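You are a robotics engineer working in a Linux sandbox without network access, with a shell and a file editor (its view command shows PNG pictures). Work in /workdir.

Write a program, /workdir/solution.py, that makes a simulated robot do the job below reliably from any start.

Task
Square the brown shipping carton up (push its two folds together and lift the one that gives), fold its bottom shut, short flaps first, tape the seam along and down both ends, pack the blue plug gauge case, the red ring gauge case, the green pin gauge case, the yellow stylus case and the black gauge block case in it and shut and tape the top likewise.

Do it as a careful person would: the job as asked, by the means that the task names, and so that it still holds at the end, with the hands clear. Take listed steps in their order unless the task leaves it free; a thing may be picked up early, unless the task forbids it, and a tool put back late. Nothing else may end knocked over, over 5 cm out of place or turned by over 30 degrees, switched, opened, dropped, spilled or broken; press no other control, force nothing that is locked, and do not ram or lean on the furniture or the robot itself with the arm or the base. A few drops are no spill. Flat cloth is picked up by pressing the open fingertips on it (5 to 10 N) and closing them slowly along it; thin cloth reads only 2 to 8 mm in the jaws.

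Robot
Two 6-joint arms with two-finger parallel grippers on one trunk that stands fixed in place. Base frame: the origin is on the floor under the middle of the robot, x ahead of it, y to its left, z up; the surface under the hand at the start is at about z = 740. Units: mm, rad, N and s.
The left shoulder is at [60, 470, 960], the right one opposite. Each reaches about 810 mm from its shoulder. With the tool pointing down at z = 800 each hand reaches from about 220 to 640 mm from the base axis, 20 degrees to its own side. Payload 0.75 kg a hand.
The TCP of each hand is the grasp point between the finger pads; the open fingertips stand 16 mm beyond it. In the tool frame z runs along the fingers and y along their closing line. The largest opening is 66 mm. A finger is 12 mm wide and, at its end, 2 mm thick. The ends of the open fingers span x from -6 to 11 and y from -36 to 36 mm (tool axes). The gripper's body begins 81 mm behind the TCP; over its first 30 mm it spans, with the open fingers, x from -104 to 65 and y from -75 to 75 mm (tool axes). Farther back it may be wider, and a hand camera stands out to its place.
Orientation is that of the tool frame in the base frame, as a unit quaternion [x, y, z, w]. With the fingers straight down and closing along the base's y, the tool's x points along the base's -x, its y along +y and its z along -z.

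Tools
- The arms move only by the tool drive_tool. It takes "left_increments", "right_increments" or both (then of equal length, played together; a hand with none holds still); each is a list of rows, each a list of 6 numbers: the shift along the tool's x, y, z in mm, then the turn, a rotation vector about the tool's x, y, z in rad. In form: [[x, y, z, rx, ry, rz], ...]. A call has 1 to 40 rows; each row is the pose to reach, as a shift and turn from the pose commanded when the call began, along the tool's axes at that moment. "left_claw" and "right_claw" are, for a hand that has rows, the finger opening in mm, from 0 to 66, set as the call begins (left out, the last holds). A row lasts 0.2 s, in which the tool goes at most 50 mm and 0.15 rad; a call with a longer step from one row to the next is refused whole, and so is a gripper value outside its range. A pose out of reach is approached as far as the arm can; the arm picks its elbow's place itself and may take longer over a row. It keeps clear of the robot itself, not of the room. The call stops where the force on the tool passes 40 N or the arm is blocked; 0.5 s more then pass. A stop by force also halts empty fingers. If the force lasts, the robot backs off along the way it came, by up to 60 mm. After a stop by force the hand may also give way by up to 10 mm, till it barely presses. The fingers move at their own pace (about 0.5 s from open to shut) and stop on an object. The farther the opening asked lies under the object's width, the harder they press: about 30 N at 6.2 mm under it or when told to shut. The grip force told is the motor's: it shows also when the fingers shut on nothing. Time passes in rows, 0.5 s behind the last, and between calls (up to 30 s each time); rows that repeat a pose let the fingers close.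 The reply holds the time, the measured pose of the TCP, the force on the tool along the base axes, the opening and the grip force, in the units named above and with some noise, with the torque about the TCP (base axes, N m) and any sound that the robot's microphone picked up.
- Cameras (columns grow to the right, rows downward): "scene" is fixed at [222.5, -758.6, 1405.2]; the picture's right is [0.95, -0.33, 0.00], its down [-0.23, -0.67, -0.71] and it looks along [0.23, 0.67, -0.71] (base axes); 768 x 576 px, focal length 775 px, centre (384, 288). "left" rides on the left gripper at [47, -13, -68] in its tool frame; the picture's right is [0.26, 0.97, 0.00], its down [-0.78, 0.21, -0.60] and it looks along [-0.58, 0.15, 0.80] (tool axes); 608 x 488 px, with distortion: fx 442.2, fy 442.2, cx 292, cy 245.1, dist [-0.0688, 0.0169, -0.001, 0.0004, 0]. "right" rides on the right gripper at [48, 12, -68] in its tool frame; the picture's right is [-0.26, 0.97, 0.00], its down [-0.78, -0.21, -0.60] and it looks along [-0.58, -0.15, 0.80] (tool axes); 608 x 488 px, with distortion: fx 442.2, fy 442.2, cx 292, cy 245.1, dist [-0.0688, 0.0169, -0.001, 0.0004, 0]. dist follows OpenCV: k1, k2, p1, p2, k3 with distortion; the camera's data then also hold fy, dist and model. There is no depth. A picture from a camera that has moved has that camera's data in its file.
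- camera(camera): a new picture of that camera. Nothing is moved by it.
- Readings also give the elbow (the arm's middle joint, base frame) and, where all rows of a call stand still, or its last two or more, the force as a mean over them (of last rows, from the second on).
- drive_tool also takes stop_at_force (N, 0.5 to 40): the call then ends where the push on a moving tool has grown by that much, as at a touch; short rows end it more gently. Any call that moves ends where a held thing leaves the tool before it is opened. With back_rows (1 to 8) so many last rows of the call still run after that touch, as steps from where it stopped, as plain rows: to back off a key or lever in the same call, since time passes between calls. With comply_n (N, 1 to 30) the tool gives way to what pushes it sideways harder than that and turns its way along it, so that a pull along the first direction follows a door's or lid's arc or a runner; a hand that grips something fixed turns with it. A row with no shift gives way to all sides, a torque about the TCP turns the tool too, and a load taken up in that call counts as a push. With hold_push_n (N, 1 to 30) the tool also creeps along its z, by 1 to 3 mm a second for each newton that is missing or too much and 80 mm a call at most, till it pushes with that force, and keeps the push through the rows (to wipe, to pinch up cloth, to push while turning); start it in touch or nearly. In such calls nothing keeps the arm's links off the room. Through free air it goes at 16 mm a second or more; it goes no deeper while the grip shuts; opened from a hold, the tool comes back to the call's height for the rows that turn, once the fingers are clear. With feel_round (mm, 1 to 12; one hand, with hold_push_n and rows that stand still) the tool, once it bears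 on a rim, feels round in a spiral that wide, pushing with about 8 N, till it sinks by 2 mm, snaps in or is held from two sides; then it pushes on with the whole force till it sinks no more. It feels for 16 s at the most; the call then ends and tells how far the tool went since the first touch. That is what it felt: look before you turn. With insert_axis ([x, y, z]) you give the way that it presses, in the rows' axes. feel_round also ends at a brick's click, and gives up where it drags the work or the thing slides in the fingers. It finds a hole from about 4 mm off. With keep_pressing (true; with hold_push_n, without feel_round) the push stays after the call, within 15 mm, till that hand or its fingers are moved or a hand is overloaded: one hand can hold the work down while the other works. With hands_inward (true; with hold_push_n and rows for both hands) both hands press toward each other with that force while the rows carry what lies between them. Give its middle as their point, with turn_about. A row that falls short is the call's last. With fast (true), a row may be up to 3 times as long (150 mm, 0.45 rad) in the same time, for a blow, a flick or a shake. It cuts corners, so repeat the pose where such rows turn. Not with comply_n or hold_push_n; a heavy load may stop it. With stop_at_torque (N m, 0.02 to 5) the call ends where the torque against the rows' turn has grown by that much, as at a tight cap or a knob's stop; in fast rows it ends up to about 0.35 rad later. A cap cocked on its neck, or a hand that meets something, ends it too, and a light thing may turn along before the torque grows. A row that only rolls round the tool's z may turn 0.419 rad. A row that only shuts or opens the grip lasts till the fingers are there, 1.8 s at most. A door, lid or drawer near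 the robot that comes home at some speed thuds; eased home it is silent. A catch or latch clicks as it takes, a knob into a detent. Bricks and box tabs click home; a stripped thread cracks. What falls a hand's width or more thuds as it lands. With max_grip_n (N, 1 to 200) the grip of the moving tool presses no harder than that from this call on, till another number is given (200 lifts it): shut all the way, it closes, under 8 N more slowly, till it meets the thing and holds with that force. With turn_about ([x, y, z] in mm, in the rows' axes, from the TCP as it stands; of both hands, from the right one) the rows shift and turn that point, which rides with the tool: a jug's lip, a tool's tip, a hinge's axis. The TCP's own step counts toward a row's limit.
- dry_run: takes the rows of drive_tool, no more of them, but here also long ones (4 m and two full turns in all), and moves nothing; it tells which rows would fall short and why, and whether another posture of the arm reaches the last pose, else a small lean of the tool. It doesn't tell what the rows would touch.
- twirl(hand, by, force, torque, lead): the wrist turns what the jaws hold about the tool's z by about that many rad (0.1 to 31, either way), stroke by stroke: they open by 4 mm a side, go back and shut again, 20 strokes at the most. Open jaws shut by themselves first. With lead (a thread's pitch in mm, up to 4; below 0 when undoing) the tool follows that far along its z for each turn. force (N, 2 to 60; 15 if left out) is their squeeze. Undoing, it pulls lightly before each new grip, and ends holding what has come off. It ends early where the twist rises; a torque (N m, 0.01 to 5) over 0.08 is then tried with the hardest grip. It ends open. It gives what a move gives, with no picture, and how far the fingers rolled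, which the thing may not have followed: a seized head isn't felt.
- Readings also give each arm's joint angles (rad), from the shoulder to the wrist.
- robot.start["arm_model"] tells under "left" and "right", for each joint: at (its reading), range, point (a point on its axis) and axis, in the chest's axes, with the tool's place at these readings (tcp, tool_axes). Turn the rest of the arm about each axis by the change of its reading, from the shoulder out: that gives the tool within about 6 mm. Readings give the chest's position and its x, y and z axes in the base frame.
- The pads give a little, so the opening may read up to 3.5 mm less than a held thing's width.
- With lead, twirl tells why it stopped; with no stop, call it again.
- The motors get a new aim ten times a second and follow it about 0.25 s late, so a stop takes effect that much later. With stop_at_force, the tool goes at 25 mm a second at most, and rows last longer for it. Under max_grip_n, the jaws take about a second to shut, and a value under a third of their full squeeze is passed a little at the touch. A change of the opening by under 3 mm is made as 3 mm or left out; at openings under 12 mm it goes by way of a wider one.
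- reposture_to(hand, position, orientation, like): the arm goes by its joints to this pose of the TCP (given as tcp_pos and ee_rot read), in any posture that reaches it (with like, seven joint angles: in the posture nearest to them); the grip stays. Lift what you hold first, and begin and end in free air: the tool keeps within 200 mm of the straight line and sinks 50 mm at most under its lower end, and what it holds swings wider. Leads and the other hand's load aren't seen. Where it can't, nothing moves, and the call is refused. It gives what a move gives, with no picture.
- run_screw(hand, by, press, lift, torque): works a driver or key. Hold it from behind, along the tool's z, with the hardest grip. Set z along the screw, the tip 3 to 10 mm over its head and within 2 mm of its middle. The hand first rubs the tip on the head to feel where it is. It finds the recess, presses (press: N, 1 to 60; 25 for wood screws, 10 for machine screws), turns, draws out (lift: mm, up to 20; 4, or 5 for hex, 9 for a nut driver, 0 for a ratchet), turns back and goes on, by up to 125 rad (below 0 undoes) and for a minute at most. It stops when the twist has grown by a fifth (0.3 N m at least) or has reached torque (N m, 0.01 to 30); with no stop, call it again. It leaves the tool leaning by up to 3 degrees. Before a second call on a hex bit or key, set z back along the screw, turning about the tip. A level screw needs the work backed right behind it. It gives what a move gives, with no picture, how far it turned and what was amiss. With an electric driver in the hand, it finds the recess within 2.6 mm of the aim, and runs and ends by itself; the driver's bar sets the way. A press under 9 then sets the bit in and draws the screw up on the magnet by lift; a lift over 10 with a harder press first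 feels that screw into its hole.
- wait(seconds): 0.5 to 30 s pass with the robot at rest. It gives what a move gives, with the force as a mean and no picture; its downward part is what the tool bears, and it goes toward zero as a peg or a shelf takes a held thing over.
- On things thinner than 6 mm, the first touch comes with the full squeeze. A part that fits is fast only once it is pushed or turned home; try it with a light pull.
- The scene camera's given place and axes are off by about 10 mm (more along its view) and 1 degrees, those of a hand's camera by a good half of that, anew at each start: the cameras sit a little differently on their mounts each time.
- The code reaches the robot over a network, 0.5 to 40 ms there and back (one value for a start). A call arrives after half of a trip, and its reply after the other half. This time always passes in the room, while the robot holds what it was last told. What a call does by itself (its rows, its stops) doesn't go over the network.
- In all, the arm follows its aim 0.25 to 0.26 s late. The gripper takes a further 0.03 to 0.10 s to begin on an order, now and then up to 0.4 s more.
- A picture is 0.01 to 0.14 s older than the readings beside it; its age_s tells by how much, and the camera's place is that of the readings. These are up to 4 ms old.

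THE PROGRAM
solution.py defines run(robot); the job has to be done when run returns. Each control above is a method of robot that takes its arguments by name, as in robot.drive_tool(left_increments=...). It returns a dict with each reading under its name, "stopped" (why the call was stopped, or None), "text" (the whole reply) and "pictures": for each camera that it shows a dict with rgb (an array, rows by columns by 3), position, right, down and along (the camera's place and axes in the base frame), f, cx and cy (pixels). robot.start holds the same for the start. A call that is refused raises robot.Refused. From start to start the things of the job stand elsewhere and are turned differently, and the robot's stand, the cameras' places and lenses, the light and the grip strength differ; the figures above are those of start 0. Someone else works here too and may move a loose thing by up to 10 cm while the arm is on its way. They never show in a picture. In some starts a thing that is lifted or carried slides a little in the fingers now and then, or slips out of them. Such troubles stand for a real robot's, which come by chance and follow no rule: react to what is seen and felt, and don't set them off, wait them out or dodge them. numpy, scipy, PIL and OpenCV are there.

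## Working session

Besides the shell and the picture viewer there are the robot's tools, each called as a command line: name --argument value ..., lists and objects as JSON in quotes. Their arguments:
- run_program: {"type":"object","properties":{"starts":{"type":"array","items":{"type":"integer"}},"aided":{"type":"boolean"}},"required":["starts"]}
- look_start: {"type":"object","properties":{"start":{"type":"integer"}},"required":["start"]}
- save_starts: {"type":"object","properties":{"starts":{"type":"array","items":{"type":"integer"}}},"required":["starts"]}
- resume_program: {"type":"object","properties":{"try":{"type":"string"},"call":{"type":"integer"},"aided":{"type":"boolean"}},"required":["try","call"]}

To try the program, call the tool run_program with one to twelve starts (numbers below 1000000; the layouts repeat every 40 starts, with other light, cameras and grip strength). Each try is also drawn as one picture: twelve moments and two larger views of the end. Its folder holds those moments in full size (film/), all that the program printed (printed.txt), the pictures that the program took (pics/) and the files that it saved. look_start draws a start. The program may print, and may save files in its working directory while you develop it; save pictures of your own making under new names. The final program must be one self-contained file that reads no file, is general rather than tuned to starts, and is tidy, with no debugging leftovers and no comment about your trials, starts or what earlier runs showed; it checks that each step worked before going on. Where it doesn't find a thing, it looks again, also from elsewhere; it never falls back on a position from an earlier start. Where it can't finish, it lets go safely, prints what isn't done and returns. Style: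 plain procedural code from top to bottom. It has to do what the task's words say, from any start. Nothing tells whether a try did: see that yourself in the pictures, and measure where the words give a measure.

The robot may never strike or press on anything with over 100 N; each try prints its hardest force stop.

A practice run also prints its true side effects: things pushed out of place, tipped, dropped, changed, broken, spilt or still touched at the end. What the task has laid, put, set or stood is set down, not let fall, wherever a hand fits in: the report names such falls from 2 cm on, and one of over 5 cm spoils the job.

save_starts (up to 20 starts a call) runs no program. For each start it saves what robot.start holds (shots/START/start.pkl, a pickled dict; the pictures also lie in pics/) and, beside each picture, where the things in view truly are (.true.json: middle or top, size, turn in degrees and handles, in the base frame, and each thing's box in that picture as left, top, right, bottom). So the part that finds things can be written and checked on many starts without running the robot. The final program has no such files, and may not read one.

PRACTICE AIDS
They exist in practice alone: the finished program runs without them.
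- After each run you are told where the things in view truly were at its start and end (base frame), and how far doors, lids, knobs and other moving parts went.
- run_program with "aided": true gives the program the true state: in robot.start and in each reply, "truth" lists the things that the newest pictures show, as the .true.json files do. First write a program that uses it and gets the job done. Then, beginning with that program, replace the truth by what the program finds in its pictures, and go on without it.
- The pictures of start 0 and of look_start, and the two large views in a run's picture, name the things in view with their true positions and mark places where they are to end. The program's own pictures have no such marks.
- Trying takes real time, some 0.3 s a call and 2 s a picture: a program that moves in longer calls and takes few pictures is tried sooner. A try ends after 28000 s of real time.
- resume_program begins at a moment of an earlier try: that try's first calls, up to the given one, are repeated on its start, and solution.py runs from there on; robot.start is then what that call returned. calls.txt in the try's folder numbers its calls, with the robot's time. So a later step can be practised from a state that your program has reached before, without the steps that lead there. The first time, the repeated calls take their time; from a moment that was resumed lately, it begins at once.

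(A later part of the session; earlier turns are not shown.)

```bash
cd /workdir; cat dev/job.py
```

```text
from contextlib import suppress
from ways import *

SURVEY = dict(
    left=[[0.35, 0.69, 0.98, 0.8, 1.66, 0.04], [1.1, 0.25, 1.19, -0.12, 2.04, 0.49], [1.44, 0.6, 0.72, -0.91, 1.5, -2.25],
          [1.33, -0.04, 1.96, -1.12, 0.54, -1.79], [1.17, -0.68, 2.44, -0.67, 1.08, -1.02], [0.17, 0.15, 1.26, 0.65, 2.0, 0.51],
          [0.15, 0.2, 1.23, 0.78, 1.63, 1.15], [0.31, 0.08, 1.61, 0.51, 1.16, 2.48], [-0.45, -0.98, 2.71, 1.25, 1.34, 1.1]],
    right=[[0.4, 0.09, 1.61, 0.08, 1.06, -2.13], [0.79, -0.21, 1.59, -0.27, 1.96, -0.93], [1.53, 0.69, 1.09, -1.16, 1.61, -1.51],
           [1.3, -0.43, 2.8, -2.13, 0.66, -0.73], [0.94, -0.94, 2.33, -0.4, 1.19, 2.71], [0.35, -0.01, 1.38, 0.59, 1.97, 0.4],
           [0.71, 0.58, 0.98, 0.09, 1.72, 2.26], [-0.3, -0.32, 1.77, 0.38, 1.8, 0.53], [-0.79, -0.08, 1.55, 0.67, 1.77, 1.46],
           [-1.2, -0.33, 2.62, 0.98, 1.5, 0.4], [-0.82, 0.1, 1.58, 0.51, 1.96, -0.17]])


def park(*hands):
    for hand in hands:
        if length(S[hand]['q'], SURVEY[hand][-1]) > 1:
            travel(hand, fk(hand, SURVEY[hand][-1]))


def approach(ways, opening, **options):
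    """Takes each hand to the first pose of its way, then all of them together along the rest."""
    for hand, way in ways.items():
        travel(hand, way[0], opening)
    move(**{hand: way[1:] for hand, way in ways.items()}, **options)


def viewpoint(hand, subject, target, distance, height, others, rolls=range(0, 360, 40)):
    """A free pose nearby from which a hand's camera sees a thing from about this height (degrees), and not from the side of the others."""
    mind_other(hand)
    place, axes = S[hand]['lens']
    options = []
    for around in range(0, 360, 24):
        for up in (height - 12, height, height + 12):
            back = rot(Z, rad(around)) @ [cos(up), 0, sin(up)]
            alike = sum(max(back @ unit(eye - target) - 0.6, 0) for eye in others)
            hidden = max(25 - distances(target + np.outer(range(50, distance, 12), back), ('table', 'tray', subject)).min(), 0)
            for roll in rolls:
                R = frame(-back, np.cross(back, Z)) @ rot(Z, rad(roll)) @ rot([-1, -0.5, 0], 0.11) @ axes.T
                pose = target + distance * back - R @ place, R
                options.append((length(S[hand]['q'], ik(hand, *pose)) / 60 + abs(up - height) / 4 + 60 * alike + 2 * hidden, pose))
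    pose = choose(options, lambda pose: (freedom(hand, *pose), pose[0][0] - 110, gaps(hand, ik(hand, *pose), 66).min() - 20), 20)
    check(pose, f'the {hand} hand finds no place to look from')
    return pose


def look(hands, subject, target, distance, height, views=()):
    """Adds to these views a new one by each of these hands."""
    eyes = [v['eye'] for v in views]
    for hand in hands:
        p, R = viewpoint(hand, subject, target, distance, height, eyes)
        travel(hand, (p, R), 66, hold=1)
        eyes.append(p + R @ S[hand]['lens'][0])
    return list(views) + [snap(hand) for hand in hands]


def locate(hands=HANDS):
    """Looks where the carton is, what it rests on and how its walls and flaps stand."""
    (rests, known), views = S['guesses'][0], []
    middle = np.r_[known[:2], TABLE + 20 + 60 * np.sin(known[3]) + 50 * (rests == 'flaps')]
    for _ in range(3):
        for _ in range(2 // len(hands)):
            views = look(hands, 'carton', middle, 420, 50 if rests == 'side' else 42, views)
        fits = []
        for shift in [0 * X] + [rot(Z, a) @ X * 75 for a in range(6)]:
            for age, (S['rests on'], guess) in enumerate(S['guesses']):
                shut = guess[4:] > 1.5
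                spread = np.r_[40, 40, 0.25, 0.01 if shut.any() or S['rests on'] == 'bottom' else 0.5 if S['rests on'] == 'side' else 0.1,
                               np.where(shut, 0.003, 0.1)]
                fits += [(*fit(views, 'brown', carton_shape, guess + np.r_[shift, np.zeros(5)], spread, reach)[::-1], S['rests on'], age)
                         for reach in (6, 25)]
            agrees, x, S['rests on'], _ = max(fits, key=lambda f: f[0] + 0.08 * (f[3] == 0 and f[2] == rests != 'side'))
            dbg_carton(x, agrees)
            if agrees > 0.78 - 0.03 * len(views):
                S['guesses'] = []
                note_carton(on_seam(views, x) if x[4] > 1.5 and S['rests on'] != 'side' else x)
                return S['carton']
    S['rests on'] = rests
    raise Trouble('the carton is not to be seen')


def round_carton(last):
    """Places at which to look for a lost thing, from its last place on, each with the hand that looks there."""
    carton = S['carton']
    spots = [S['tray'][:2], *(carton[:2] + [[0, 0], [0, 150], [0, -150], [115, 0], [-115, 0], [0, -330]] @ sides(carton)[:, :2])]
    return [(spot, ['left' if spot[1] > carton[1] + 60 else 'right']) for spot in [last] + sorted(spots, key=lambda spot: np.linalg.norm(spot - last))]


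def locate_gun():
    """Looks where the gun lies, and fetches it if it is not ready to hand. If someone has moved it, its new place is its own."""
    for _ in range(5):
        views, centre, x = [], S['gun place'][:2] - 50 * sides(S['gun place'])[0][:2], None
        while x is None and len(views) < 2 and 'lost' not in S:
            views = look(['right'], 'gun', np.r_[centre, TABLE + 40], 330 + 90 * len(views), 70, views)
            x = find(views, 'gun', gun_shape, TABLE + 50, centre - 220, centre + 220, range(-45, 46, 5))
            dbg('gun', x if x is None else np.r_[x[:2] - (rot(Z, x[2]) @ [35, 9, 0])[:2], np.degrees(x[2])], np.array(S['dbg']) * 100, truly('red tape'))
        if x is not None:
            if S['gun seen'] and np.linalg.norm(x - S['gun place']) > 35:
                S['gun home'] = x
            S['gun seen'] = True
            note_gun(x)
            dbg('gun room', min(room(gun_lifting(x, [0, 60]), 54, ('table', 'gun', 'clutter'))))
            if min(room(gun_lifting(x, [0, 60]), 54, ('table', 'gun', 'clutter'))) > -15:
                return x
        fetch_gun(*seek_gun())
    raise Trouble('the tape gun does not come to lie ready')


def seek_gun():
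    """Origin and axes of the gun, wherever it has fallen."""
    for spot, hands in round_carton(S.get('lost', S['things']['gun'][0][0][:2] if 'gun' in S['things'] else S['gun place'][:2])):
        points = grid(spot - 350, spot + 350, 4, TABLE + 45)
        red = points[overview(look(hands, 'gun', np.r_[spot, TABLE + 45], 460, 72), 'gun', points) > 0.5]
        red = red[np.linalg.norm(red[:, :2] - S['cases']['red'][:2], axis=1) > 70]
        if len(red) < 25:
            continue
        nearest = red[np.linalg.norm(red[:, :2] - spot, axis=1).argmin()]
        target, views, last = red[np.linalg.norm(red - nearest, axis=1) < 200].mean(axis=0), [], np.zeros(12)
        for _ in range(7):
            views = look(hands, 'gun', target, 400, 60, views)
            origin, axes, agrees = find_fallen_gun(views, target)
            dbg_gun(origin, axes, agrees)
            if agrees < 0.5:
                continue
            target, found = origin + axes @ [-50, -15, 0], np.r_[origin, 60 * axes.ravel()]
            wrap_gun(origin, axes)
            if len(views) > 3 and np.linalg.norm(found - last) < 20:
                S.pop('lost', None)
                return origin, axes
            last = found
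    raise Trouble('the tape gun is not to be seen')


def survey():
    """look over the table"""
    S['things'].update(table=[(np.array([500, 0, TABLE]), np.eye(3), np.array([900, 1500, 100]))],
                       leaflet=[(np.array([608, -170, 884]), rot(Y, rad(37)), np.array([5, 600, 180]))])
    for hand in HANDS:
        restart(hand)
    park(*HANDS)
    views = []
    for hand in HANDS:
        for q in SURVEY[hand]:
            travel(hand, fk(hand, q + np.random.default_rng(len(views) + S['tries']).uniform(-0.08, 0.08, 6) * bool(S['tries'])), 66, hold=1)
            views.append(snap(hand))
        learn_camera(hand, views)
    calibrate(views)
    for hand in HANDS:
        restart(hand)
    points = grid((60, -600), (600, 300), 3, TABLE)
    S['edge'] = np.percentile(points[np.argmax(overview(views, 'white', points) > 0.6, axis=0), 0, 0], 25)
    S['rests on'] = 'side'
    flat = find(views, 'brown', flat_shape, TABLE + 8, (0, -700), (800, 300), range(-60, 61, 5))
    dbg('edge', S['edge'], 'flat', flat, np.array(S['dbg']) * 100)
    check(flat is not None, 'the flat carton is not to be seen')
    gun = find(views, 'gun', gun_shape, TABLE + 50, (0, -900), (800, flat[1]), range(-180, 180, 6))
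    dbg('gun', gun, np.array(S['dbg']) * 100)
    check(gun is not None, 'the tape gun is not to be seen')
    points = grid((S['edge'], flat[1]), (800, 500), 3, TABLE + 12)
    tray = search(overview(views, 'grey', points), points, tray_shape, rad(range(-90, 90, 3)))[0]
    note_tray(fit(views, 'grey', tray_shape, tray, np.array([15, 15, 0.2]))[0])
    S.update({'gun home': gun, 'gun seen': True, 'taped': False, 'gun': (26, 248, 0), 'guesses': [], 'cases': {}, 'lies': {c: lyings(c)[0] for c in CASES}})
    for colour, (tint, size) in S['lies'].items():
        x = find(views, tint, case_shape(tint, size), TABLE + 4 + size[2], tray - 260, tray + 260)
        dbg(colour, x, np.array(S['dbg']) * 100, truly(colour))
        check(x is not None, f'the {colour} case is not to be seen')
        note_case(colour, x)
    note_room(min(S['edge'] + 360, flat[0] - 80 * np.sin(flat[2]) + 165), gun[1] - 150)
    note_carton(np.r_[flat, rad(2), np.zeros(4)])
    note_gun(gun)


def grip_gun(back):
    """Takes the lying gun by its handle, so many mm behind the roll."""
    x = locate_gun()
    above, near, grip = gun_lifting(x, [60, 25, 0], back)['right']
    travel('right', above, 66, hold=1)
    seen, agrees = fit([snap('right')], 'gun', gun_shape, x, np.array([15, 15, 0.15]), slack=6)
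    dbg('again', seen - x, agrees)
    check(agrees > 0.5 and np.linalg.norm(seen - x) < 8, 'the tape gun has been moved')
    S['gun seen'] = False
    move(right=[near, grip], speed=10, right_claw=54)
    settle('right')
    move(right=[grip], right_claw=0, hold=4)
    check(17 < width('right') < 28, 'the handle is not between the fingers')
    return x


def release_gun(x):
    carry('right')
    p, R = goal('right')
    move(right=[(p, R)], right_claw=50, hold=3)
    move(right=[(p - 50 * R[:, 2], R), (p - 50 * R[:, 2] + 40 * Z, R)])
    note_gun(x)


def draw_gun(to):
    """Draws the lying gun to another place by its handle."""
    for _ in range(3):
        grip_gun(90)
        move(**gun_lifting(to, [1], 90), speed=8, turn=0.04, hold=1)
        release_gun(to)
        off = locate_gun() - to
        if np.linalg.norm(off[:2]) < 12 and abs(off[2]) < 0.15:
            return
    raise Trouble('the tape gun does not slide')


def gun_rest():
    """A place beside the gun's own, clear of the work, and the lean with which the hand can lay the gun down there."""
    places = [(abs(x[0] - S['gun home'][0]) / 10 + (30 - follow) / 6, (x, follow))
              for x in S['gun home'] - 45 * Y + np.outer(range(-75, 76, 15), X) for follow in (30, 24, 18, 12)]
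    place = choose(places, lambda place: room(gun_laying(*place), 22, ('carton', 'table', 'gun', 'clutter')), 10, 3 * S['tries'])
    check(place, 'there is no room to lay the tape gun down')
    dbg('lay', place[0][:2] - S['gun home'][:2], place[1], min(room(gun_laying(*place), 22, ('carton', 'table', 'gun', 'clutter'))))
    return place


def gun_aside():
    """draw the tape gun aside"""
    draw_gun(gun_rest()[0])


def gun_back():
    """put the tape gun back"""
    def rooms(x):
        yield from room(gun_lifting(x, [0, 90], 90), 50, ('table', 'gun', 'clutter'))
        yield distances(gun_shape(x)[-1][::4], ('table', 'gun', 'stand', 'clutter')).min() - 25

    x = locate_gun()
    to = choose([(np.hypot(dx, dy) / 6, S['gun home'] + [dx, dy, 0]) for dx in (-15, 0, 15) for dy in range(0, -41, -10)], rooms, 8, 4 * S['tries'])
    check(to is not None, 'there is no room for the tape gun in its place')
    if np.linalg.norm((x - to)[:2]) > 12 or abs(x[2] - to[2]) > 0.15:
        draw_gun(to)


def stroke(hand, x, to, spots):
    """Of these spots on the flat carton, and of the leans of a hand, the way that leaves most room for sliding it; or None."""
    pairs = [[np.r_[y[:2], TABLE + 9] + spot @ sides(y) for y in (x, to)] for spot in spots]
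    inward = (SHOULDER[hand] - pairs[0][0]) * [1, 1, 0]
    options = [(tilt / 3 + abs(turn) / 90 + 2 * i, sliding(*pair, lean(inward, tilt, rot(Z, rad(turn)) @ inward))) for i, pair in enumerate(pairs)
               for tilt in (0, 7, 14, 22, 30, 38) for turn in (-90, 90, 0, -45, 45, -135, 135) if tilt < 15 or abs(turn) == 90]
    return choose(options, lambda way: room({hand: way}, 0))


def slide(**ways):
    """Presses the shut fingertips down on the flat carton and draws it along."""
    check(all(ways.values()), 'there is no room for sliding')
    approach({hand: way[:2] for hand, way in ways.items()}, 0, speed=15)
    for part, speed in ((slice(2, 3), 5), (slice(3, 4), 8), (slice(4, 6), 15)):
        move(**{hand: way[part] for hand, way in ways.items()}, speed=speed, hold=1)


def lay_out():
    """Slides the flat carton to where both hands have room at its folds. Returns its figures and the lean of the left hand."""
    for slack in range(0, 16, 3):
        x = locate()
        options = [(np.hypot(dx, dy) / 40 + 6 * bool(dx or dy or turn) + back / 8 + turn / 4, (x + np.r_[dx, dy, rad(turn), np.zeros(5)], back))
                   for dx in range(-150, 61, 15) for dy in range(-80, 61, 10) for turn in (0, 12, 24) for back in (0, 8, 16)]
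        plan = choose(options, lambda option: flat_rooms(x, *option), 10, slack)
        if x[3] > 0.5:
            return x, plan[1] if plan else 0
        if not plan:
            continue
        to = plan[0]
        dbg('plan', ints(to[:2] - x[:2]), np.degrees(to[2] - x[2]), plan[1], round(min(flat_rooms(x, *plan))))
        if np.all(to == x):
            return plan
        left = to[2] != x[2] and stroke('left', x, to, [(-100, 165), (-50, 170), (0, 175)])
        if left:
            slide(left=left, right=stroke('right', x, to, [(40, -120)]))
        else:
            to = to if to[2] == x[2] else np.r_[min(to[0], x[0] - 30), x[1:]]
            slide(right=stroke('right', x, to, [(0, 0)]))
        note_carton(to)
    raise Trouble('the carton does not come to lie where there is room to square it')


def square():
    """square the carton up"""
    x, back = lay_out()
    first, u = max(np.degrees(x[3]), 2), sides(x)[1]
    if first > 76:
        return
    above, down = (squaring(x, back, [first], 10, up) for up in (45, 0))
    for hand, opening in zip(HANDS, (0, 66)):
        travel(hand, above[hand][0], opening)
    move(**down, speed=10, hold=1)
    for angle in (25, 55, 90):
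        note_carton(np.r_[x[:2] + 80 * (cos(first) - cos(angle)) * u[:2], x[2], rad(angle), x[4:]])
    move(**squaring(x, back, [first]), speed=4, hold=2)
    stages = [first] + [angle for angle in (22, 45, 65, 76) if angle >= first]
< truncated lines 292-495 >
...0], -0.6, 0.6))), length, 0)
    move(right=way[2:], speed=8, turn=0.06)
    travel('right', beside(), speed=15, turn=0.05)
    for tilt in (-20, 63):
        carry_gun(tilt, length, 0)
        move(right=[beside()], speed=15, turn=0.05, hold=2)
    carry_gun(25, length, 0)
    lay_gun(on_edge=width('right') > 26)


def tape_up():
    """tape the seam"""
    if not S['tries'] or not S['taped']:
        S['taped'] = False
        take_gun()
        hang_gun(59)
        if min(S['carton'][[4, 6]]) < 1.5 or S['tries'] > 2:
            strip(False)
            hang_gun(26)
        strip(True)
        S['taped'] = True
        lay_gun()
    locate_gun()
    x = locate()
    u = sides(x)[1]
    for hand, o in zip(HANDS, (u, -u)):
        shunned = [dict(eye=top_of(x) + 400 * rot(Z, a) @ o + 250 * Z) for a in (1.4, 2.4, -2.4, -1.4)]
        tint = tape_tint(look([hand], 'carton', top_of(x) + 60 * o, 330, 42, shunned)[-1], x, o)
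        dbg('tint', 100 * tint)
        S['taped'] = tint > 0.05
        check(S['taped'], f'there is no tape down the {hand} end')


def quarter_turn(second):
    """Gives the carton the first or the second quarter turn; it rolls about a point 39.4 mm from its middle toward the open flaps."""
    x, to = S['carton'], best_place(upright_rooms if second else lying_rooms)
    x = x + np.r_[39.4 * second * sides(x)[0], np.zeros(5)]
    approach(rolling(x, to, second, [0, 0], off=14), 40)
    move(**rolling(x, to, second, [0], off=2), speed=6)
    move(**rolling(x, to, second, [0], squeeze=8), speed=6, hold=2)
    if second:
        note_carton(np.r_[to, x[3], np.zeros(4)], 'bottom')
    else:
        note_carton(np.r_[to - 39.4 * sides(to)[0], x[3:]], 'side')
    move(**rolling(x, to, second, range(0, 91, 15), 10, 8), speed=15)
    move(**rolling(x, to, second, [90], -1, 8), speed=6)
    move(**rolling(x, to, second, [90], off=14), speed=8)
    move(**rolling(x, to, second, [90], 70, off=20))
    locate()


def turn_over():
    """turn the carton over"""
    if S['rests on'] == 'flaps':
        quarter_turn(False)
    if S['rests on'] == 'side':
        quarter_turn(True)
    check(S['rests on'] == 'bottom', 'the carton does not stand on its bottom')


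def spread():
    """bend the long top flaps outward"""
    x = S['carton']
    approach({hand: spreading(x, [0], 18, 50)[hand] + spreading(x, [0], 18)[hand] for hand in HANDS}, 0, speed=15)
    move(**spreading(x, [0, 12, 24, 36]), speed=6, hold=8)
    move(**spreading(x, [5]), speed=10)
    move(**spreading(x, [0], 10, 70), left_claw=14, right_claw=14)
    note_carton(np.r_[x[:4], rad([-14, 0, -14, 0])])
    locate()


def drag(to):
    """Draws the open carton to another place by its right flap."""
    x = S['carton']
    approach(dict(right=dragging(x, [80, 0])), 45, speed=15)
    move(right=[goal('right')], right_claw=0, hold=4)
    move(right=dragging(to, [0]), speed=8, turn=0.04, hold=1)
    move(right=[goal('right')], right_claw=30, hold=3)
    move(right=dragging(to, [80]))
    note_carton(np.r_[to[:3], x[3:]])
    locate()


def make_room():
    """draw the carton aside"""
    x = S['carton']

    def rooms(to):
        yield from standing_rooms(to, 84)
        for colour in CASES:
            yield from room(packing(to, colour, 1 - 2 * (colour == 'green'), [0, 200]), 40)
        wrap_carton(to)
        yield 20 if best_grip('right', 'blue', S['cases']['blue']) else min(handover_rooms('blue', handover('blue')))

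    to = choose([(2 * bool(dx or dy) + np.hypot(2 * dx, dy) / 50, x + np.r_[dx, dy, np.zeros(6)]) for dx in (0, 30, 60, -30) for dy in range(0, -181, -30)],
                rooms, 8, 3 * S['tries'])
    wrap_carton(x)
    check(to is not None, 'there is no room for packing')
    dbg('aside', (to - x)[:2])
    if np.any(to != x):
        drag(to)


def bring_back():
    """Draws the open carton to where both hands have room to shut it."""
    height = HEIGHTS[S['rests on']]
    to = best_place(closing_rooms, height)
    for _ in range(3):
        if np.linalg.norm((S['carton'][:3] - to) * [1, 1, 150]) < 20 and min(closing_rooms(S['carton'], height)) > min(8, *closing_rooms(to, height)) - 8:
            return
        drag(to)


def spot_case(colour, tint, view):
    """Where a picture seems to show a case, or None; and whether that is inside the carton."""
    points, carton = grid((S['edge'], S['gun place'][1]), (750, 600), 2.5, TABLE + 25), S['carton']
    free = distances(points.reshape(-1, 3), ('table', 'tray', 'carton', colour)).min(axis=1).reshape(points.shape[:2]) > 10
    for size in (size for other, size in lyings(colour) if other == tint):
        x, score = search(overview([view], tint, points) * free, points, case_shape(tint, size), rad(range(-90, 90, 15)))
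        inside = np.all(np.abs(sides(carton)[:, :2] @ (x[:2] - carton[:2])) < [80, 115])
        dbg('spot', tint, x, score, inside, truly(colour))
        if score > 0.3 + 0.25 * inside * (tint == 'black'):
            return x, inside
    return None, False


def measure_case(hands, colour, guess):
    """Looks from nearby whether a case is at about this place, and notes how it lies."""
    target = np.r_[guess[:2], TABLE + 20]
    views = look(hands, colour, target, 280, 60, look(hands, colour, target, 280, 60))
    fits = [(*fit(views, lies[0], case_shape(*lies, floor(guess)), guess + [0, 0, turn], np.array([20, 20, 0.4]), slack=4), lies)
            for lies in lyings(colour) for turn in rad([0, 45, 90, 135])]
    agrees, x, lies = max(((agrees + 0.1 * (lies == lyings(colour)[0]), x, lies) for x, agrees, lies in fits), key=lambda f: f[0])
    dbg('case', x * [1, 1, 57.3], agrees, lies, truly(colour))
    if agrees > 0.68:
        S['lies'][colour] = lies
        note_case(colour, x)
    return agrees > 0.68


def locate_case(colour):
    """Looks for a case where it was last, then all round the carton, and makes out how it lies. Tells whether it is outside the carton."""
    spots, wide = round_carton(S.pop('lost', S['cases'][colour][:2])), {}
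    for tint in dict(lyings(colour)):
        for i, (spot, hands) in enumerate(spots):
            wide[i] = wide.get(i) or look(hands, colour, np.r_[spot, TABLE + 30], 380, 75)
            guess, inside = spot_case(colour, tint, *wide[i])
            if inside:
                S['things'].pop(colour, None)
                return False
            if guess is not None and measure_case(hands, colour, guess):
                return True
    raise Trouble(f'the {colour} case is not to be seen')


def grip_rooms(hand, colour, x, turn, pitch):
    return room({hand: gripping(colour, x, turn, pitch, [0, 50])}, 66, ('table', colour))


def best_grip(hand, colour, x):
    """The turn and lean in which a hand has most room at a case, or None."""
    long, wide, _ = size_of(colour)
    turns = (0, 180, 90, 270) if long == wide or hand == 'left' and long < 55 else (0, 180)
    pitches = range(-40, 41, 10) if hand == 'left' else range(-20, 21, 10)
    return choose([(abs(pitch) / 5 + abs(skew) / 3 + turn % 180 / 45, (turn + skew, pitch)) for turn in turns for pitch in pitches
                   for skew in (0, -10, 10, -20, 20)], lambda grip: grip_rooms(hand, colour, x, *grip), 10)


def handover_rooms(colour, plan):
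    if not plan:
        yield -1
        return
    grip, x, pitch = plan
    foot = outline(x, *size_of(colour)[:2] / 2)
    yield foot[:, 0].min() - S['edge'] - 5
    yield distances(foot, ('table', colour)).min()
    yield from grip_rooms('left', colour, x, 90 * round(grip[0] / 90), pitch)
    yield max(min(10, *grip_rooms('right', colour, x, turn, pitch)) - pitch / 8 for turn in (0, 180) for pitch in (0, 20))


def handover(colour):
    """How the left hand takes a case, and where and in which lean it sets it down for the right one; or None."""
    grip, wall = best_grip('left', colour, S['cases'][colour]), S['carton'][1] + 119
    return grip and choose([(np.hypot(x - 330, y - 100) / 60 + abs(more) / 8, (grip, np.array([x, wall + y, rad(yaw)]), grip[1] + more))
                            for x in range(260, 441, 20) for y in range(70, 171, 20) for yaw in range(0, 360, 30) for more in (0, -15, 15)],
                           lambda plan: handover_rooms(colour, plan), 8)


def take_case(hand, colour, grip):
    x, (tint, size) = S['cases'][colour], S['lies'][colour]
    park(HANDS[hand == 'left'])
    travel(hand, gripping(colour, x, *grip, [50])[0], 66, hold=1)
    seen, agrees = fit([snap(hand)], tint, case_shape(tint, size, floor(x)), x, np.array([15, 15, 0.25]), slack=7)
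    dbg('again', colour, (seen - x) * [1, 1, 57], agrees, truly(colour))
    check(agrees > 0.55 and np.linalg.norm(seen - x) < 12, f'the {colour} case has been moved')
    move(**{hand: gripping(colour, seen, *grip, [25, 0])}, speed=8)
    settle(hand)
    move(**{hand: [goal(hand)], hand + '_claw': 0}, hold=4)
    check(-7 < width(hand) - size[1 - round(grip[0] / 90) % 2] < 12, f'the {colour} case is not between the fingers')
    S['things'].pop(colour, None)
    carry(hand, load=(1.5, PIVOT), held=[[size[0] * a, 0, grip_height(colour) - 3, 30] for a in (-0.25, 0.25)],
          undo=lambda: put_case(hand, gripping(colour, seen, *grip, [70, 60, 12, 0]), 66))
    move(**{hand: gripping(colour, seen, *grip, [70])}, speed=12)


def put_case(hand, way, opening):
    held = width(hand)
    travel(hand, way[0], speed=30, turn=0.12)
    move(**{hand: way[1:-1]}, speed=14)
    move(**{hand: way[-1:]}, speed=5, hold=1)
    check(width(hand) > held - 8, 'the case has slipped out of the fingers')
    check(miss(hand)[2] < 18, 'the case does not go down')
    carry(hand)
    move(**{hand: [goal(hand)], hand + '_claw': opening}, hold=4)
    move(**{hand: way[-2:0:-1]}, speed=16, hold=1)


def relay(colour, grip, x, pitch):
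    """Has the left hand set a case down where the right one can take it."""
    dbg('relay', colour, grip, x * [1, 1, 57.3], pitch, min(handover_rooms(colour, (grip, x, pitch))))
    take_case('left', colour, grip)
    put_case('left', gripping(colour, x, 90 * round(grip[0] / 90), pitch, [70, 60, 12, -2]), 66)
    note_case(colour, x)


def nudge(name, x, half, top, worth):
    """Draws a thing by its top to where a hand has room to take it, and returns the shift; worth rates a shift."""
    def way(hand, shift):
        options = [(tilt / 8, sliding(top, top + shift, lean(toward, tilt, rot(Z, rad(turn)) @ toward))) for tilt in (0, 15, 30, 42, 52)
                   for toward in (shift, (SHOULDER[hand] - top) * [1, 1, 0]) for turn in (-90, 90, 0, 180)]
        return choose(options, lambda way: room({hand: way[1:4]}, 0, ('table', name)), 8)

    def rooms(option):
        hand, shift = option
        foot = outline(x + shift, *half)
        yield max(foot[:, 0].min() - S['edge'] - 10, shift[0] / 4)
        yield distances(foot, ('table', 'tray', 'stand', name)).min() / 5
        yield from sliding_rooms(x, x + shift, *half, ('table', name))
        yield 10 if way(hand, shift) else -1
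        yield worth(shift)

    plan = choose([(far / 30, (hand, rot(Z, a) @ X * far)) for hand in HANDS for far in (25, 50, 80, 120) for a in rad(range(0, 360, 30))], rooms, 10)
    check(plan, 'no hand has room to draw it aside')
    dbg('nudge', *plan)
    park(HANDS[plan[0] == 'left'])
    slide(**{plan[0]: way(*plan)})
    return plan[1]


def nudge_case(colour):
    x, size = S['cases'][colour], size_of(colour)
    note_case(colour, x + nudge(colour, x, size[:2] / 2, np.r_[x[:2], floor(x) + size[2] + 2],
                                lambda shift: 10 if any(best_grip(hand, colour, x + shift) for hand in HANDS) else -1))
    check(locate_case(colour), f'the {colour} case is not where it was drawn to')


def pack(colour):
    """pack the {} case"""
    if S['tries'] and not locate_case(colour):
        return
    for _ in range(4):
        grip = best_grip('right', colour, S['cases'][colour])
        if grip:
            break
        plan = handover(colour)
        if plan:
            relay(colour, *plan)
        else:
            nudge_case(colour)
    check(grip, f'the right hand has no room at the {colour} case')
    way = choose([(-facing * berth(colour)[1], packing(S['carton'], colour, facing, [200, 70, 20, 0])) for facing in (1, -1)],
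                 lambda way: room(way, 40, ('carton', 'table')), 20)
    check(way, 'the right hand has no room over the carton')
    take_case('right', colour, grip)
    put_case('right', way['right'], min(width('right') + 19, 66))
    view = snap('right')
    move(right=way['right'][:1], speed=16)
    share = overview([view], 'plain' if colour == 'black' else colour, packed_top(S['carton'], colour)).mean()
    dbg('packed', colour, share)
    check(share > 0.4, f'the {colour} case is not in the carton')


def finish():
    """take the hands clear"""
    park(*HANDS)


def draw_back(hand):
    """Takes a hand away from what it touches; fingers that carry nothing are opened a little first."""
    restart(hand)
    if S[hand]['undo'] and width(hand) < 15:
        S['lost'] = pose(hand)[0][:2]
    if not S[hand]['undo'] or width(hand) < 15:
        carry(hand)
        move(**{hand: [goal(hand)], hand + '_claw': min(max(width(hand), 0) + 12, 66)}, hold=2)
    mind_other(hand)
    (p, R), first = goal(hand), np.minimum(gaps(hand, S[hand]['q'], width(hand)), 10)
    way = choose([(-(back + up) / 10, [(p - back * R[:, 2], R), (p - back * R[:, 2] + up * Z, R)]) for back in (0, 25, 50) for up in (0, 40, 80, 150)],
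                 lambda way: [min(margin(hand, *pose) + 3, (gaps(hand, ik(hand, *pose), width(hand)) - first).min() + 10) for pose in way], 5)
    move(**{hand: way or [(p, R)]}, speed=12)


def set_down(hand):
    if S[hand]['undo']:
        S[hand]['undo']()


def recover():
    """After a step went wrong: frees the hands, sets down what they hold, and looks how the carton is."""
    for action in (draw_back, set_down, draw_back, park):
        for hand in HANDS[::-1]:
            with suppress(Exception):
                action(hand)
    if 'carton' in S:
        with suppress(Exception):
            locate()


def attempt(step, *arguments):
    for S['tries'] in range(7):
        try:
            if len(S.get('guesses', [])) > 1:
                locate()
            step(*arguments)
            return True
        except Exception as trouble:
            print(f'Trouble while trying to {step.__doc__.format(*arguments)}: {trouble}')
            recover()
    return False


STEPS = [(survey,), (gun_aside,), (square,), (stand_up,), (fold,), (tape_up,), (turn_over,), (spread,), (make_room,),
         *[(pack, colour) for colour in CASES], (fold,), (tape_up,), (gun_back,), (finish,)]


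def run(robot):
    begin(robot)
    for done, step in enumerate(STEPS):
        if not attempt(*step):
            print('Not done: ' + '; '.join(step.__doc__.format(*arguments) for step, *arguments in STEPS[done:]))
            return
    print('The carton is packed and taped.')
```

```bash
cd /workdir; sed -n 288,500p dev/job.py
```

```text
    for angle in (25, 55, 90):
        note_carton(np.r_[x[:2] + 80 * (cos(first) - cos(angle)) * u[:2], x[2], rad(angle), x[4:]])
    move(**squaring(x, back, [first]), speed=4, hold=2)
    stages = [first] + [angle for angle in (22, 45, 65, 76) if angle >= first]
    for a, b in zip(stages, stages[1:]):
        move(**squaring(x, back, np.linspace(a, b, 6)), speed=7)
        check(np.linalg.norm(miss('right')) < 20, 'the folds do not give')
    p, R = goal('left')
    move(left=[(p + 12 * u + 3 * Z, R), (p + 25 * u + 50 * Z, R), (p + 110 * u + 200 * Z, R)], speed=12, left_claw=14)
    move(right=squaring(x, back, range(78, 139, 6))['right'], speed=10)
    call('wait', seconds=25)
    move(right=squaring(x, back, range(135, 74, -10), off=0.1)['right'], speed=12)
    p, R = goal('right')
    move(right=[(p - 20 * u + 60 * Z, R)])
    check(abs(np.degrees(locate()[3]) - 90) < 9, 'the carton is not square')


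def best_place(rooms, *arguments):
    """The place and turn for the carton, near the middle between the arms, that leaves most room."""
    options = [(np.hypot(dx, dy) / 30 + abs(turn) / 4, np.array([385 + dx, dy - 165, rad(turn)]))
               for dx in range(-45, 76, 15) for dy in range(-90, 91, 15) for turn in (-8, 0, 8)]
    place = choose(options, lambda x: rooms(x, *arguments), 12, 3 * S['tries'])
    check(place is not None, 'there is no room for the carton')
    dbg('place', np.r_[place[:2], np.degrees(place[2])], min(rooms(place, *arguments)))
    return place


def stand_up():
    """stand the carton up"""
    if S['rests on'] == 'flaps':
        return
    x, best = S['carton'], best_place(closing_rooms, HEIGHTS['flaps'])
    clear = np.r_[max(x[0], 350 + 115 * abs(np.sin(x[2]))), x[1:3]]
    # Dragged far to the right by a long flap, the carton would fold up again; the rest of the way it is drawn by a short one.
    to = choose([(max(x[1] - y - 40, 0) / 5 + abs(y - best[1]) / 50, np.r_[best[0], y, best[2]]) for y in np.linspace(best[1], x[1], 9)],
                lambda to: [*standing_rooms(to, 84), *room(tipping(clear, to, [30, 60, 90]))], 8, 20)
    check(to is not None, 'there is no room to stand the carton up')
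    dbg('stand at', to[:2], clear[0] - x[0])
    approach(dict(right=tipping(x, to, [0], 80)['right'] + tipping(x, to, [0])['right']), 60, speed=15)
    move(right=[goal('right')], right_claw=0, hold=4)
    note_carton(np.r_[to, np.pi / 2, np.zeros(4)], 'flaps')
    move(**tipping(clear, to, range(0, 91, 5)), speed=10, turn=0.07)
    move(right=[goal('right')], right_claw=30, hold=3)
    move(**tipping(x, to, [90], 80))
    locate()
    check(S['rests on'] == 'flaps', 'the carton does not stand')


def miss(hand):
    """How far a hand's tip is from where it is meant to be."""
    (p, R), (g, G) = pose(hand), goal(hand)
    return p - g + (R - G) @ S[hand]['tip']


def fold_short():
    x, height = S['carton'], HEIGHTS[S['rests on']]
    approach(short_folding(x, height, [-5, 0], off=22), 66)
    note_carton(np.r_[x[:3], rad(88), x[4], np.pi / 2, x[6], np.pi / 2])
    move(**short_folding(x, height, [*range(0, 150, 12), 154]), speed=10)
    check(all(np.linalg.norm(miss(hand)) < 18 for hand in HANDS), 'a short flap does not go down')
    call('wait', seconds=25)
    move(**short_folding(x, height, [130, 110, 85, 60]), speed=12)
    move(**short_folding(x, height, [15], radius=115))
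    check(min(locate()[[5, 7]]) > 1.5, 'the short flaps do not stay down')


def fold_long():
    x, height = S['carton'], HEIGHTS[S['rests on']]
    first = min(np.degrees(x[[4, 6]].min()), 0)
    approach(long_folding(x, height, [first - 5, first], off=22), 0)
    for near, far in ((0, 50), (50, 0), (54, 54)):
        note_carton(np.r_[x[:4], rad([near, 90, far, 90])])
    move(**long_folding(x, height, np.linspace(first, 91, 12), press=6), speed=10, hold=1)
    check(all(miss(hand)[2] < 12 for hand in HANDS), 'a long flap does not go down')
    call('wait', seconds=20)
    move(**long_folding(x, height, [80, 60, 40]), speed=10)
    move(**long_folding(x, height, [20], radius=110, off=20))
    check(min(locate()[[4, 6]]) > rad(38), 'the long flaps do not stay down')


def fold():
    """fold the flaps in"""
    if max(locate()[4:]) < 1:
        bring_back()
    if max(S['carton'][[4, 6]]) < rad(38):
        fold_short()
    fold_long()


def carry_gun(swing, length, side):
    S['gun'], axes = (swing, length, side), held_axes(swing, 0)
    carry('right', PIVOT + axes @ [length, -33, side], (4, PIVOT + axes @ [112, 12, 0]),
          [[*(PIVOT + axes @ [along, left, 0]), r] for along, left, r in ((60, 0, 25), (147, 26, 62), (225, -20, 45))], lay_gun)


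def beside(turn=0, slant=5):
    """The pose in which the gun waits to the right of the carton, away from the table's edge."""
    place = top_of(S['carton']) - 270 * sides(S['carton'])[1] - 15 * Z
    return gun_pose(np.maximum(place, [min(S['edge'] + 220, 450), -1000, 0]), rot(Z, rad(turn)) @ -Y, slant, 0)


def measure_gun():
    """Looks with the left hand at how the gun hangs in the right."""
    p, R, _ = beside(70)
    middle = p + R @ PIVOT - 110 * Z
    for height in (20, 38, 10):
        shunned = [middle + rot(Z, rad(a)) @ X for a in (10, 125, 135, 210, 290)]
        travel('left', viewpoint('left', 'gun', middle, 380, height, shunned, range(140, 221, 20)), 66)
        p, R = goal('left')
        views, back = [], p + R @ S['left']['lens'][0] - middle
        for turn in np.clip(np.degrees(np.arctan2(back[1], back[0])), 55, 76) + [-38, 38]:
            move(right=[beside(turn)], speed=15, turn=0.07, hold=2)
            view, (p, R) = snap('left'), pose('right')
            views.append(dict(view, eye=(view['eye'] - p) @ R, axes=R.T @ view['axes']))
        x, agrees = max((fit(views, 'scarlet', held_shape, np.array([swing, 248, -2, 0, 0.]), np.array([10, 10, 2, 5, 4])) for swing in (10, 26, 42)),
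                        key=lambda f: f[1])
        dbg('held', x, agrees, back, true_gun())
        if agrees > 0.55:
            return x[:3]
    raise Trouble('the tape gun is not to be seen in the hand')


def take_gun():
    x = grip_gun(132)
    S['things'].pop('gun', None)
    carry('right', load=(2, PIVOT), undo=lay_gun)
    move(**gun_lifting(x, [30, 60, 120, 180, 290]), speed=8)


def hang_gun(tilt):
    """Tilts the hand till the gun hangs at the right angle to it."""
    for _ in range(4):
        carry_gun(tilt, 248, 0)
        move(right=[beside()], speed=15, turn=0.05, hold=2)
        carry_gun(26, 248, 0)
        carry_gun(*measure_gun())
        swing = S['gun'][0]
        if 21 < swing < 32:
            return
        tilt = max(tilt, 50) + 26 - swing if swing < 26 else min(tilt, swing - 30) - 4
    raise Trouble('the tape gun does not hang right')


def listen(way, speed):
    S['heard'] = ''
    move(**way, speed=speed, turn=0.05)
    return S['heard']


def strip(whole):
    """Lays a strip of tape from the left end, or from the middle, along the seam and down the right end."""
    x, height = locate(hands=['left']), HEIGHTS[S['rests on']]
    approach(holding(x, height, whole, [30, 12, 0] if whole else [70, 40, 0]), 0 if whole else 66, speed=8, hold=2)
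    check(miss('left')[2] < 10, 'the flaps do not shut')
    start, seam, end, cut, away = taping(x, height, whole)
    note_carton(np.r_[x[:4], rad([90] * 4)])
    move(right=away['right'][-1:] + start['right'], speed=15, turn=0.05)
    on_top, on_end, at_cut = listen(seam, 6), listen(end, 5), listen(cut, 15)
    move(right=away['right'] + [beside()], speed=15, turn=0.05)
    move(**holding(x, height, whole, [50]), speed=10)
    dbg('heard', on_top, '|', on_end, '|', at_cut)
    check(on_top.count('rip') > (8 if whole else 2) and 'rip' in on_end and 'snap' not in on_top, 'the tape does not stick all along')
    check('snap' in on_end + at_cut, 'the tape is not cut')


def lay_gun(on_edge=False):
    travel('right', beside(), speed=15, turn=0.05)
    x, follow = gun_rest()
    way = gun_laying(x, follow)['right']
    move(right=way[:2], speed=15, turn=0.05)
    carry('right', load=(2, PIVOT), undo=lambda: release_gun(x))
    move(right=way[2:-2] + gun_toppling(x) if on_edge else way[2:], speed=10, turn=0.06)
    release_gun(x)


def best_fetch(origin, axes):
    """Of the ways to take the gun by its handle, across its narrow sides or across its broad ones, one that leaves room; or None."""
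    def rooms(grip):
        way = gun_fetching(origin, axes, *grip)
        yield from room(dict(right=way), 48, ('gun',))
        yield 100 * (0.9 - np.abs(np.diff([ik('right', *pose[:2]) for pose in way], axis=0)).max())

    luck = np.random.default_rng(S['tries'])
    return choose([(side / 15 + abs(skew) / 4 + (back - 132) / 10 + 4 * (1 + (rot(line, rad(swing)) @ axes[:, 0])[2]) + luck.uniform(0, S['tries']),
                    (side + skew, swing, back))
                   for side in (0, 90) for skew in (0, -12, 12, -24, 24) for line in [rot(axes[:, 0], rad(side + skew)) @ axes[:, 1]]
                   for swing in range(-105, 106, 15) for back in (132, 155) if abs(line[2]) < 0.9], rooms, 12)


def fetch_gun(origin, axes):
    """Takes up the gun, however it lies, and lays it down ready; or draws it to where there is more room."""
    S['gun seen'], grip = False, best_fetch(origin, axes)
    dbg('fetch', grip)
    park('left')
    if not grip:
        x = np.r_[(origin - axes @ [35, 9, 0])[:2], np.arctan2(axes[1, 0], axes[0, 0])]
        top = origin + Z * (53 * np.hypot(*axes[2, :2]) + 29 * abs(axes[2, 2]))
        shift = nudge('gun', x, (150, 55), top, lambda shift: 10 if best_fetch(origin + shift, axes) else shift @ unit(S['gun home'] - x) / 40)
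        wrap_gun(origin + shift, axes)
        S['lost'] = (origin + shift)[:2]
        return
    way, length = gun_fetching(origin, axes, *grip), grip[2] + 116
    approach(dict(right=way[:2]), 48, speed=10)
    settle('right')
    move(right=[goal('right')], right_claw=0, hold=4)
    check(17 < width('right') < 38, 'the handle is not between the fingers')
    S['things'].pop('gun')
    carry_gun(np.degrees(np.arcsin(np.clip(axes[:, 0] @ way[-1][1][:, 0], -0.6, 0.6))), length, 0)
    move(right=way[2:], speed=8, turn=0.06)
    travel('right', beside(), speed=15, turn=0.05)
    for tilt in (-20, 63):
        carry_gun(tilt, length, 0)
        move(right=[beside()], speed=15, turn=0.05, hold=2)
```

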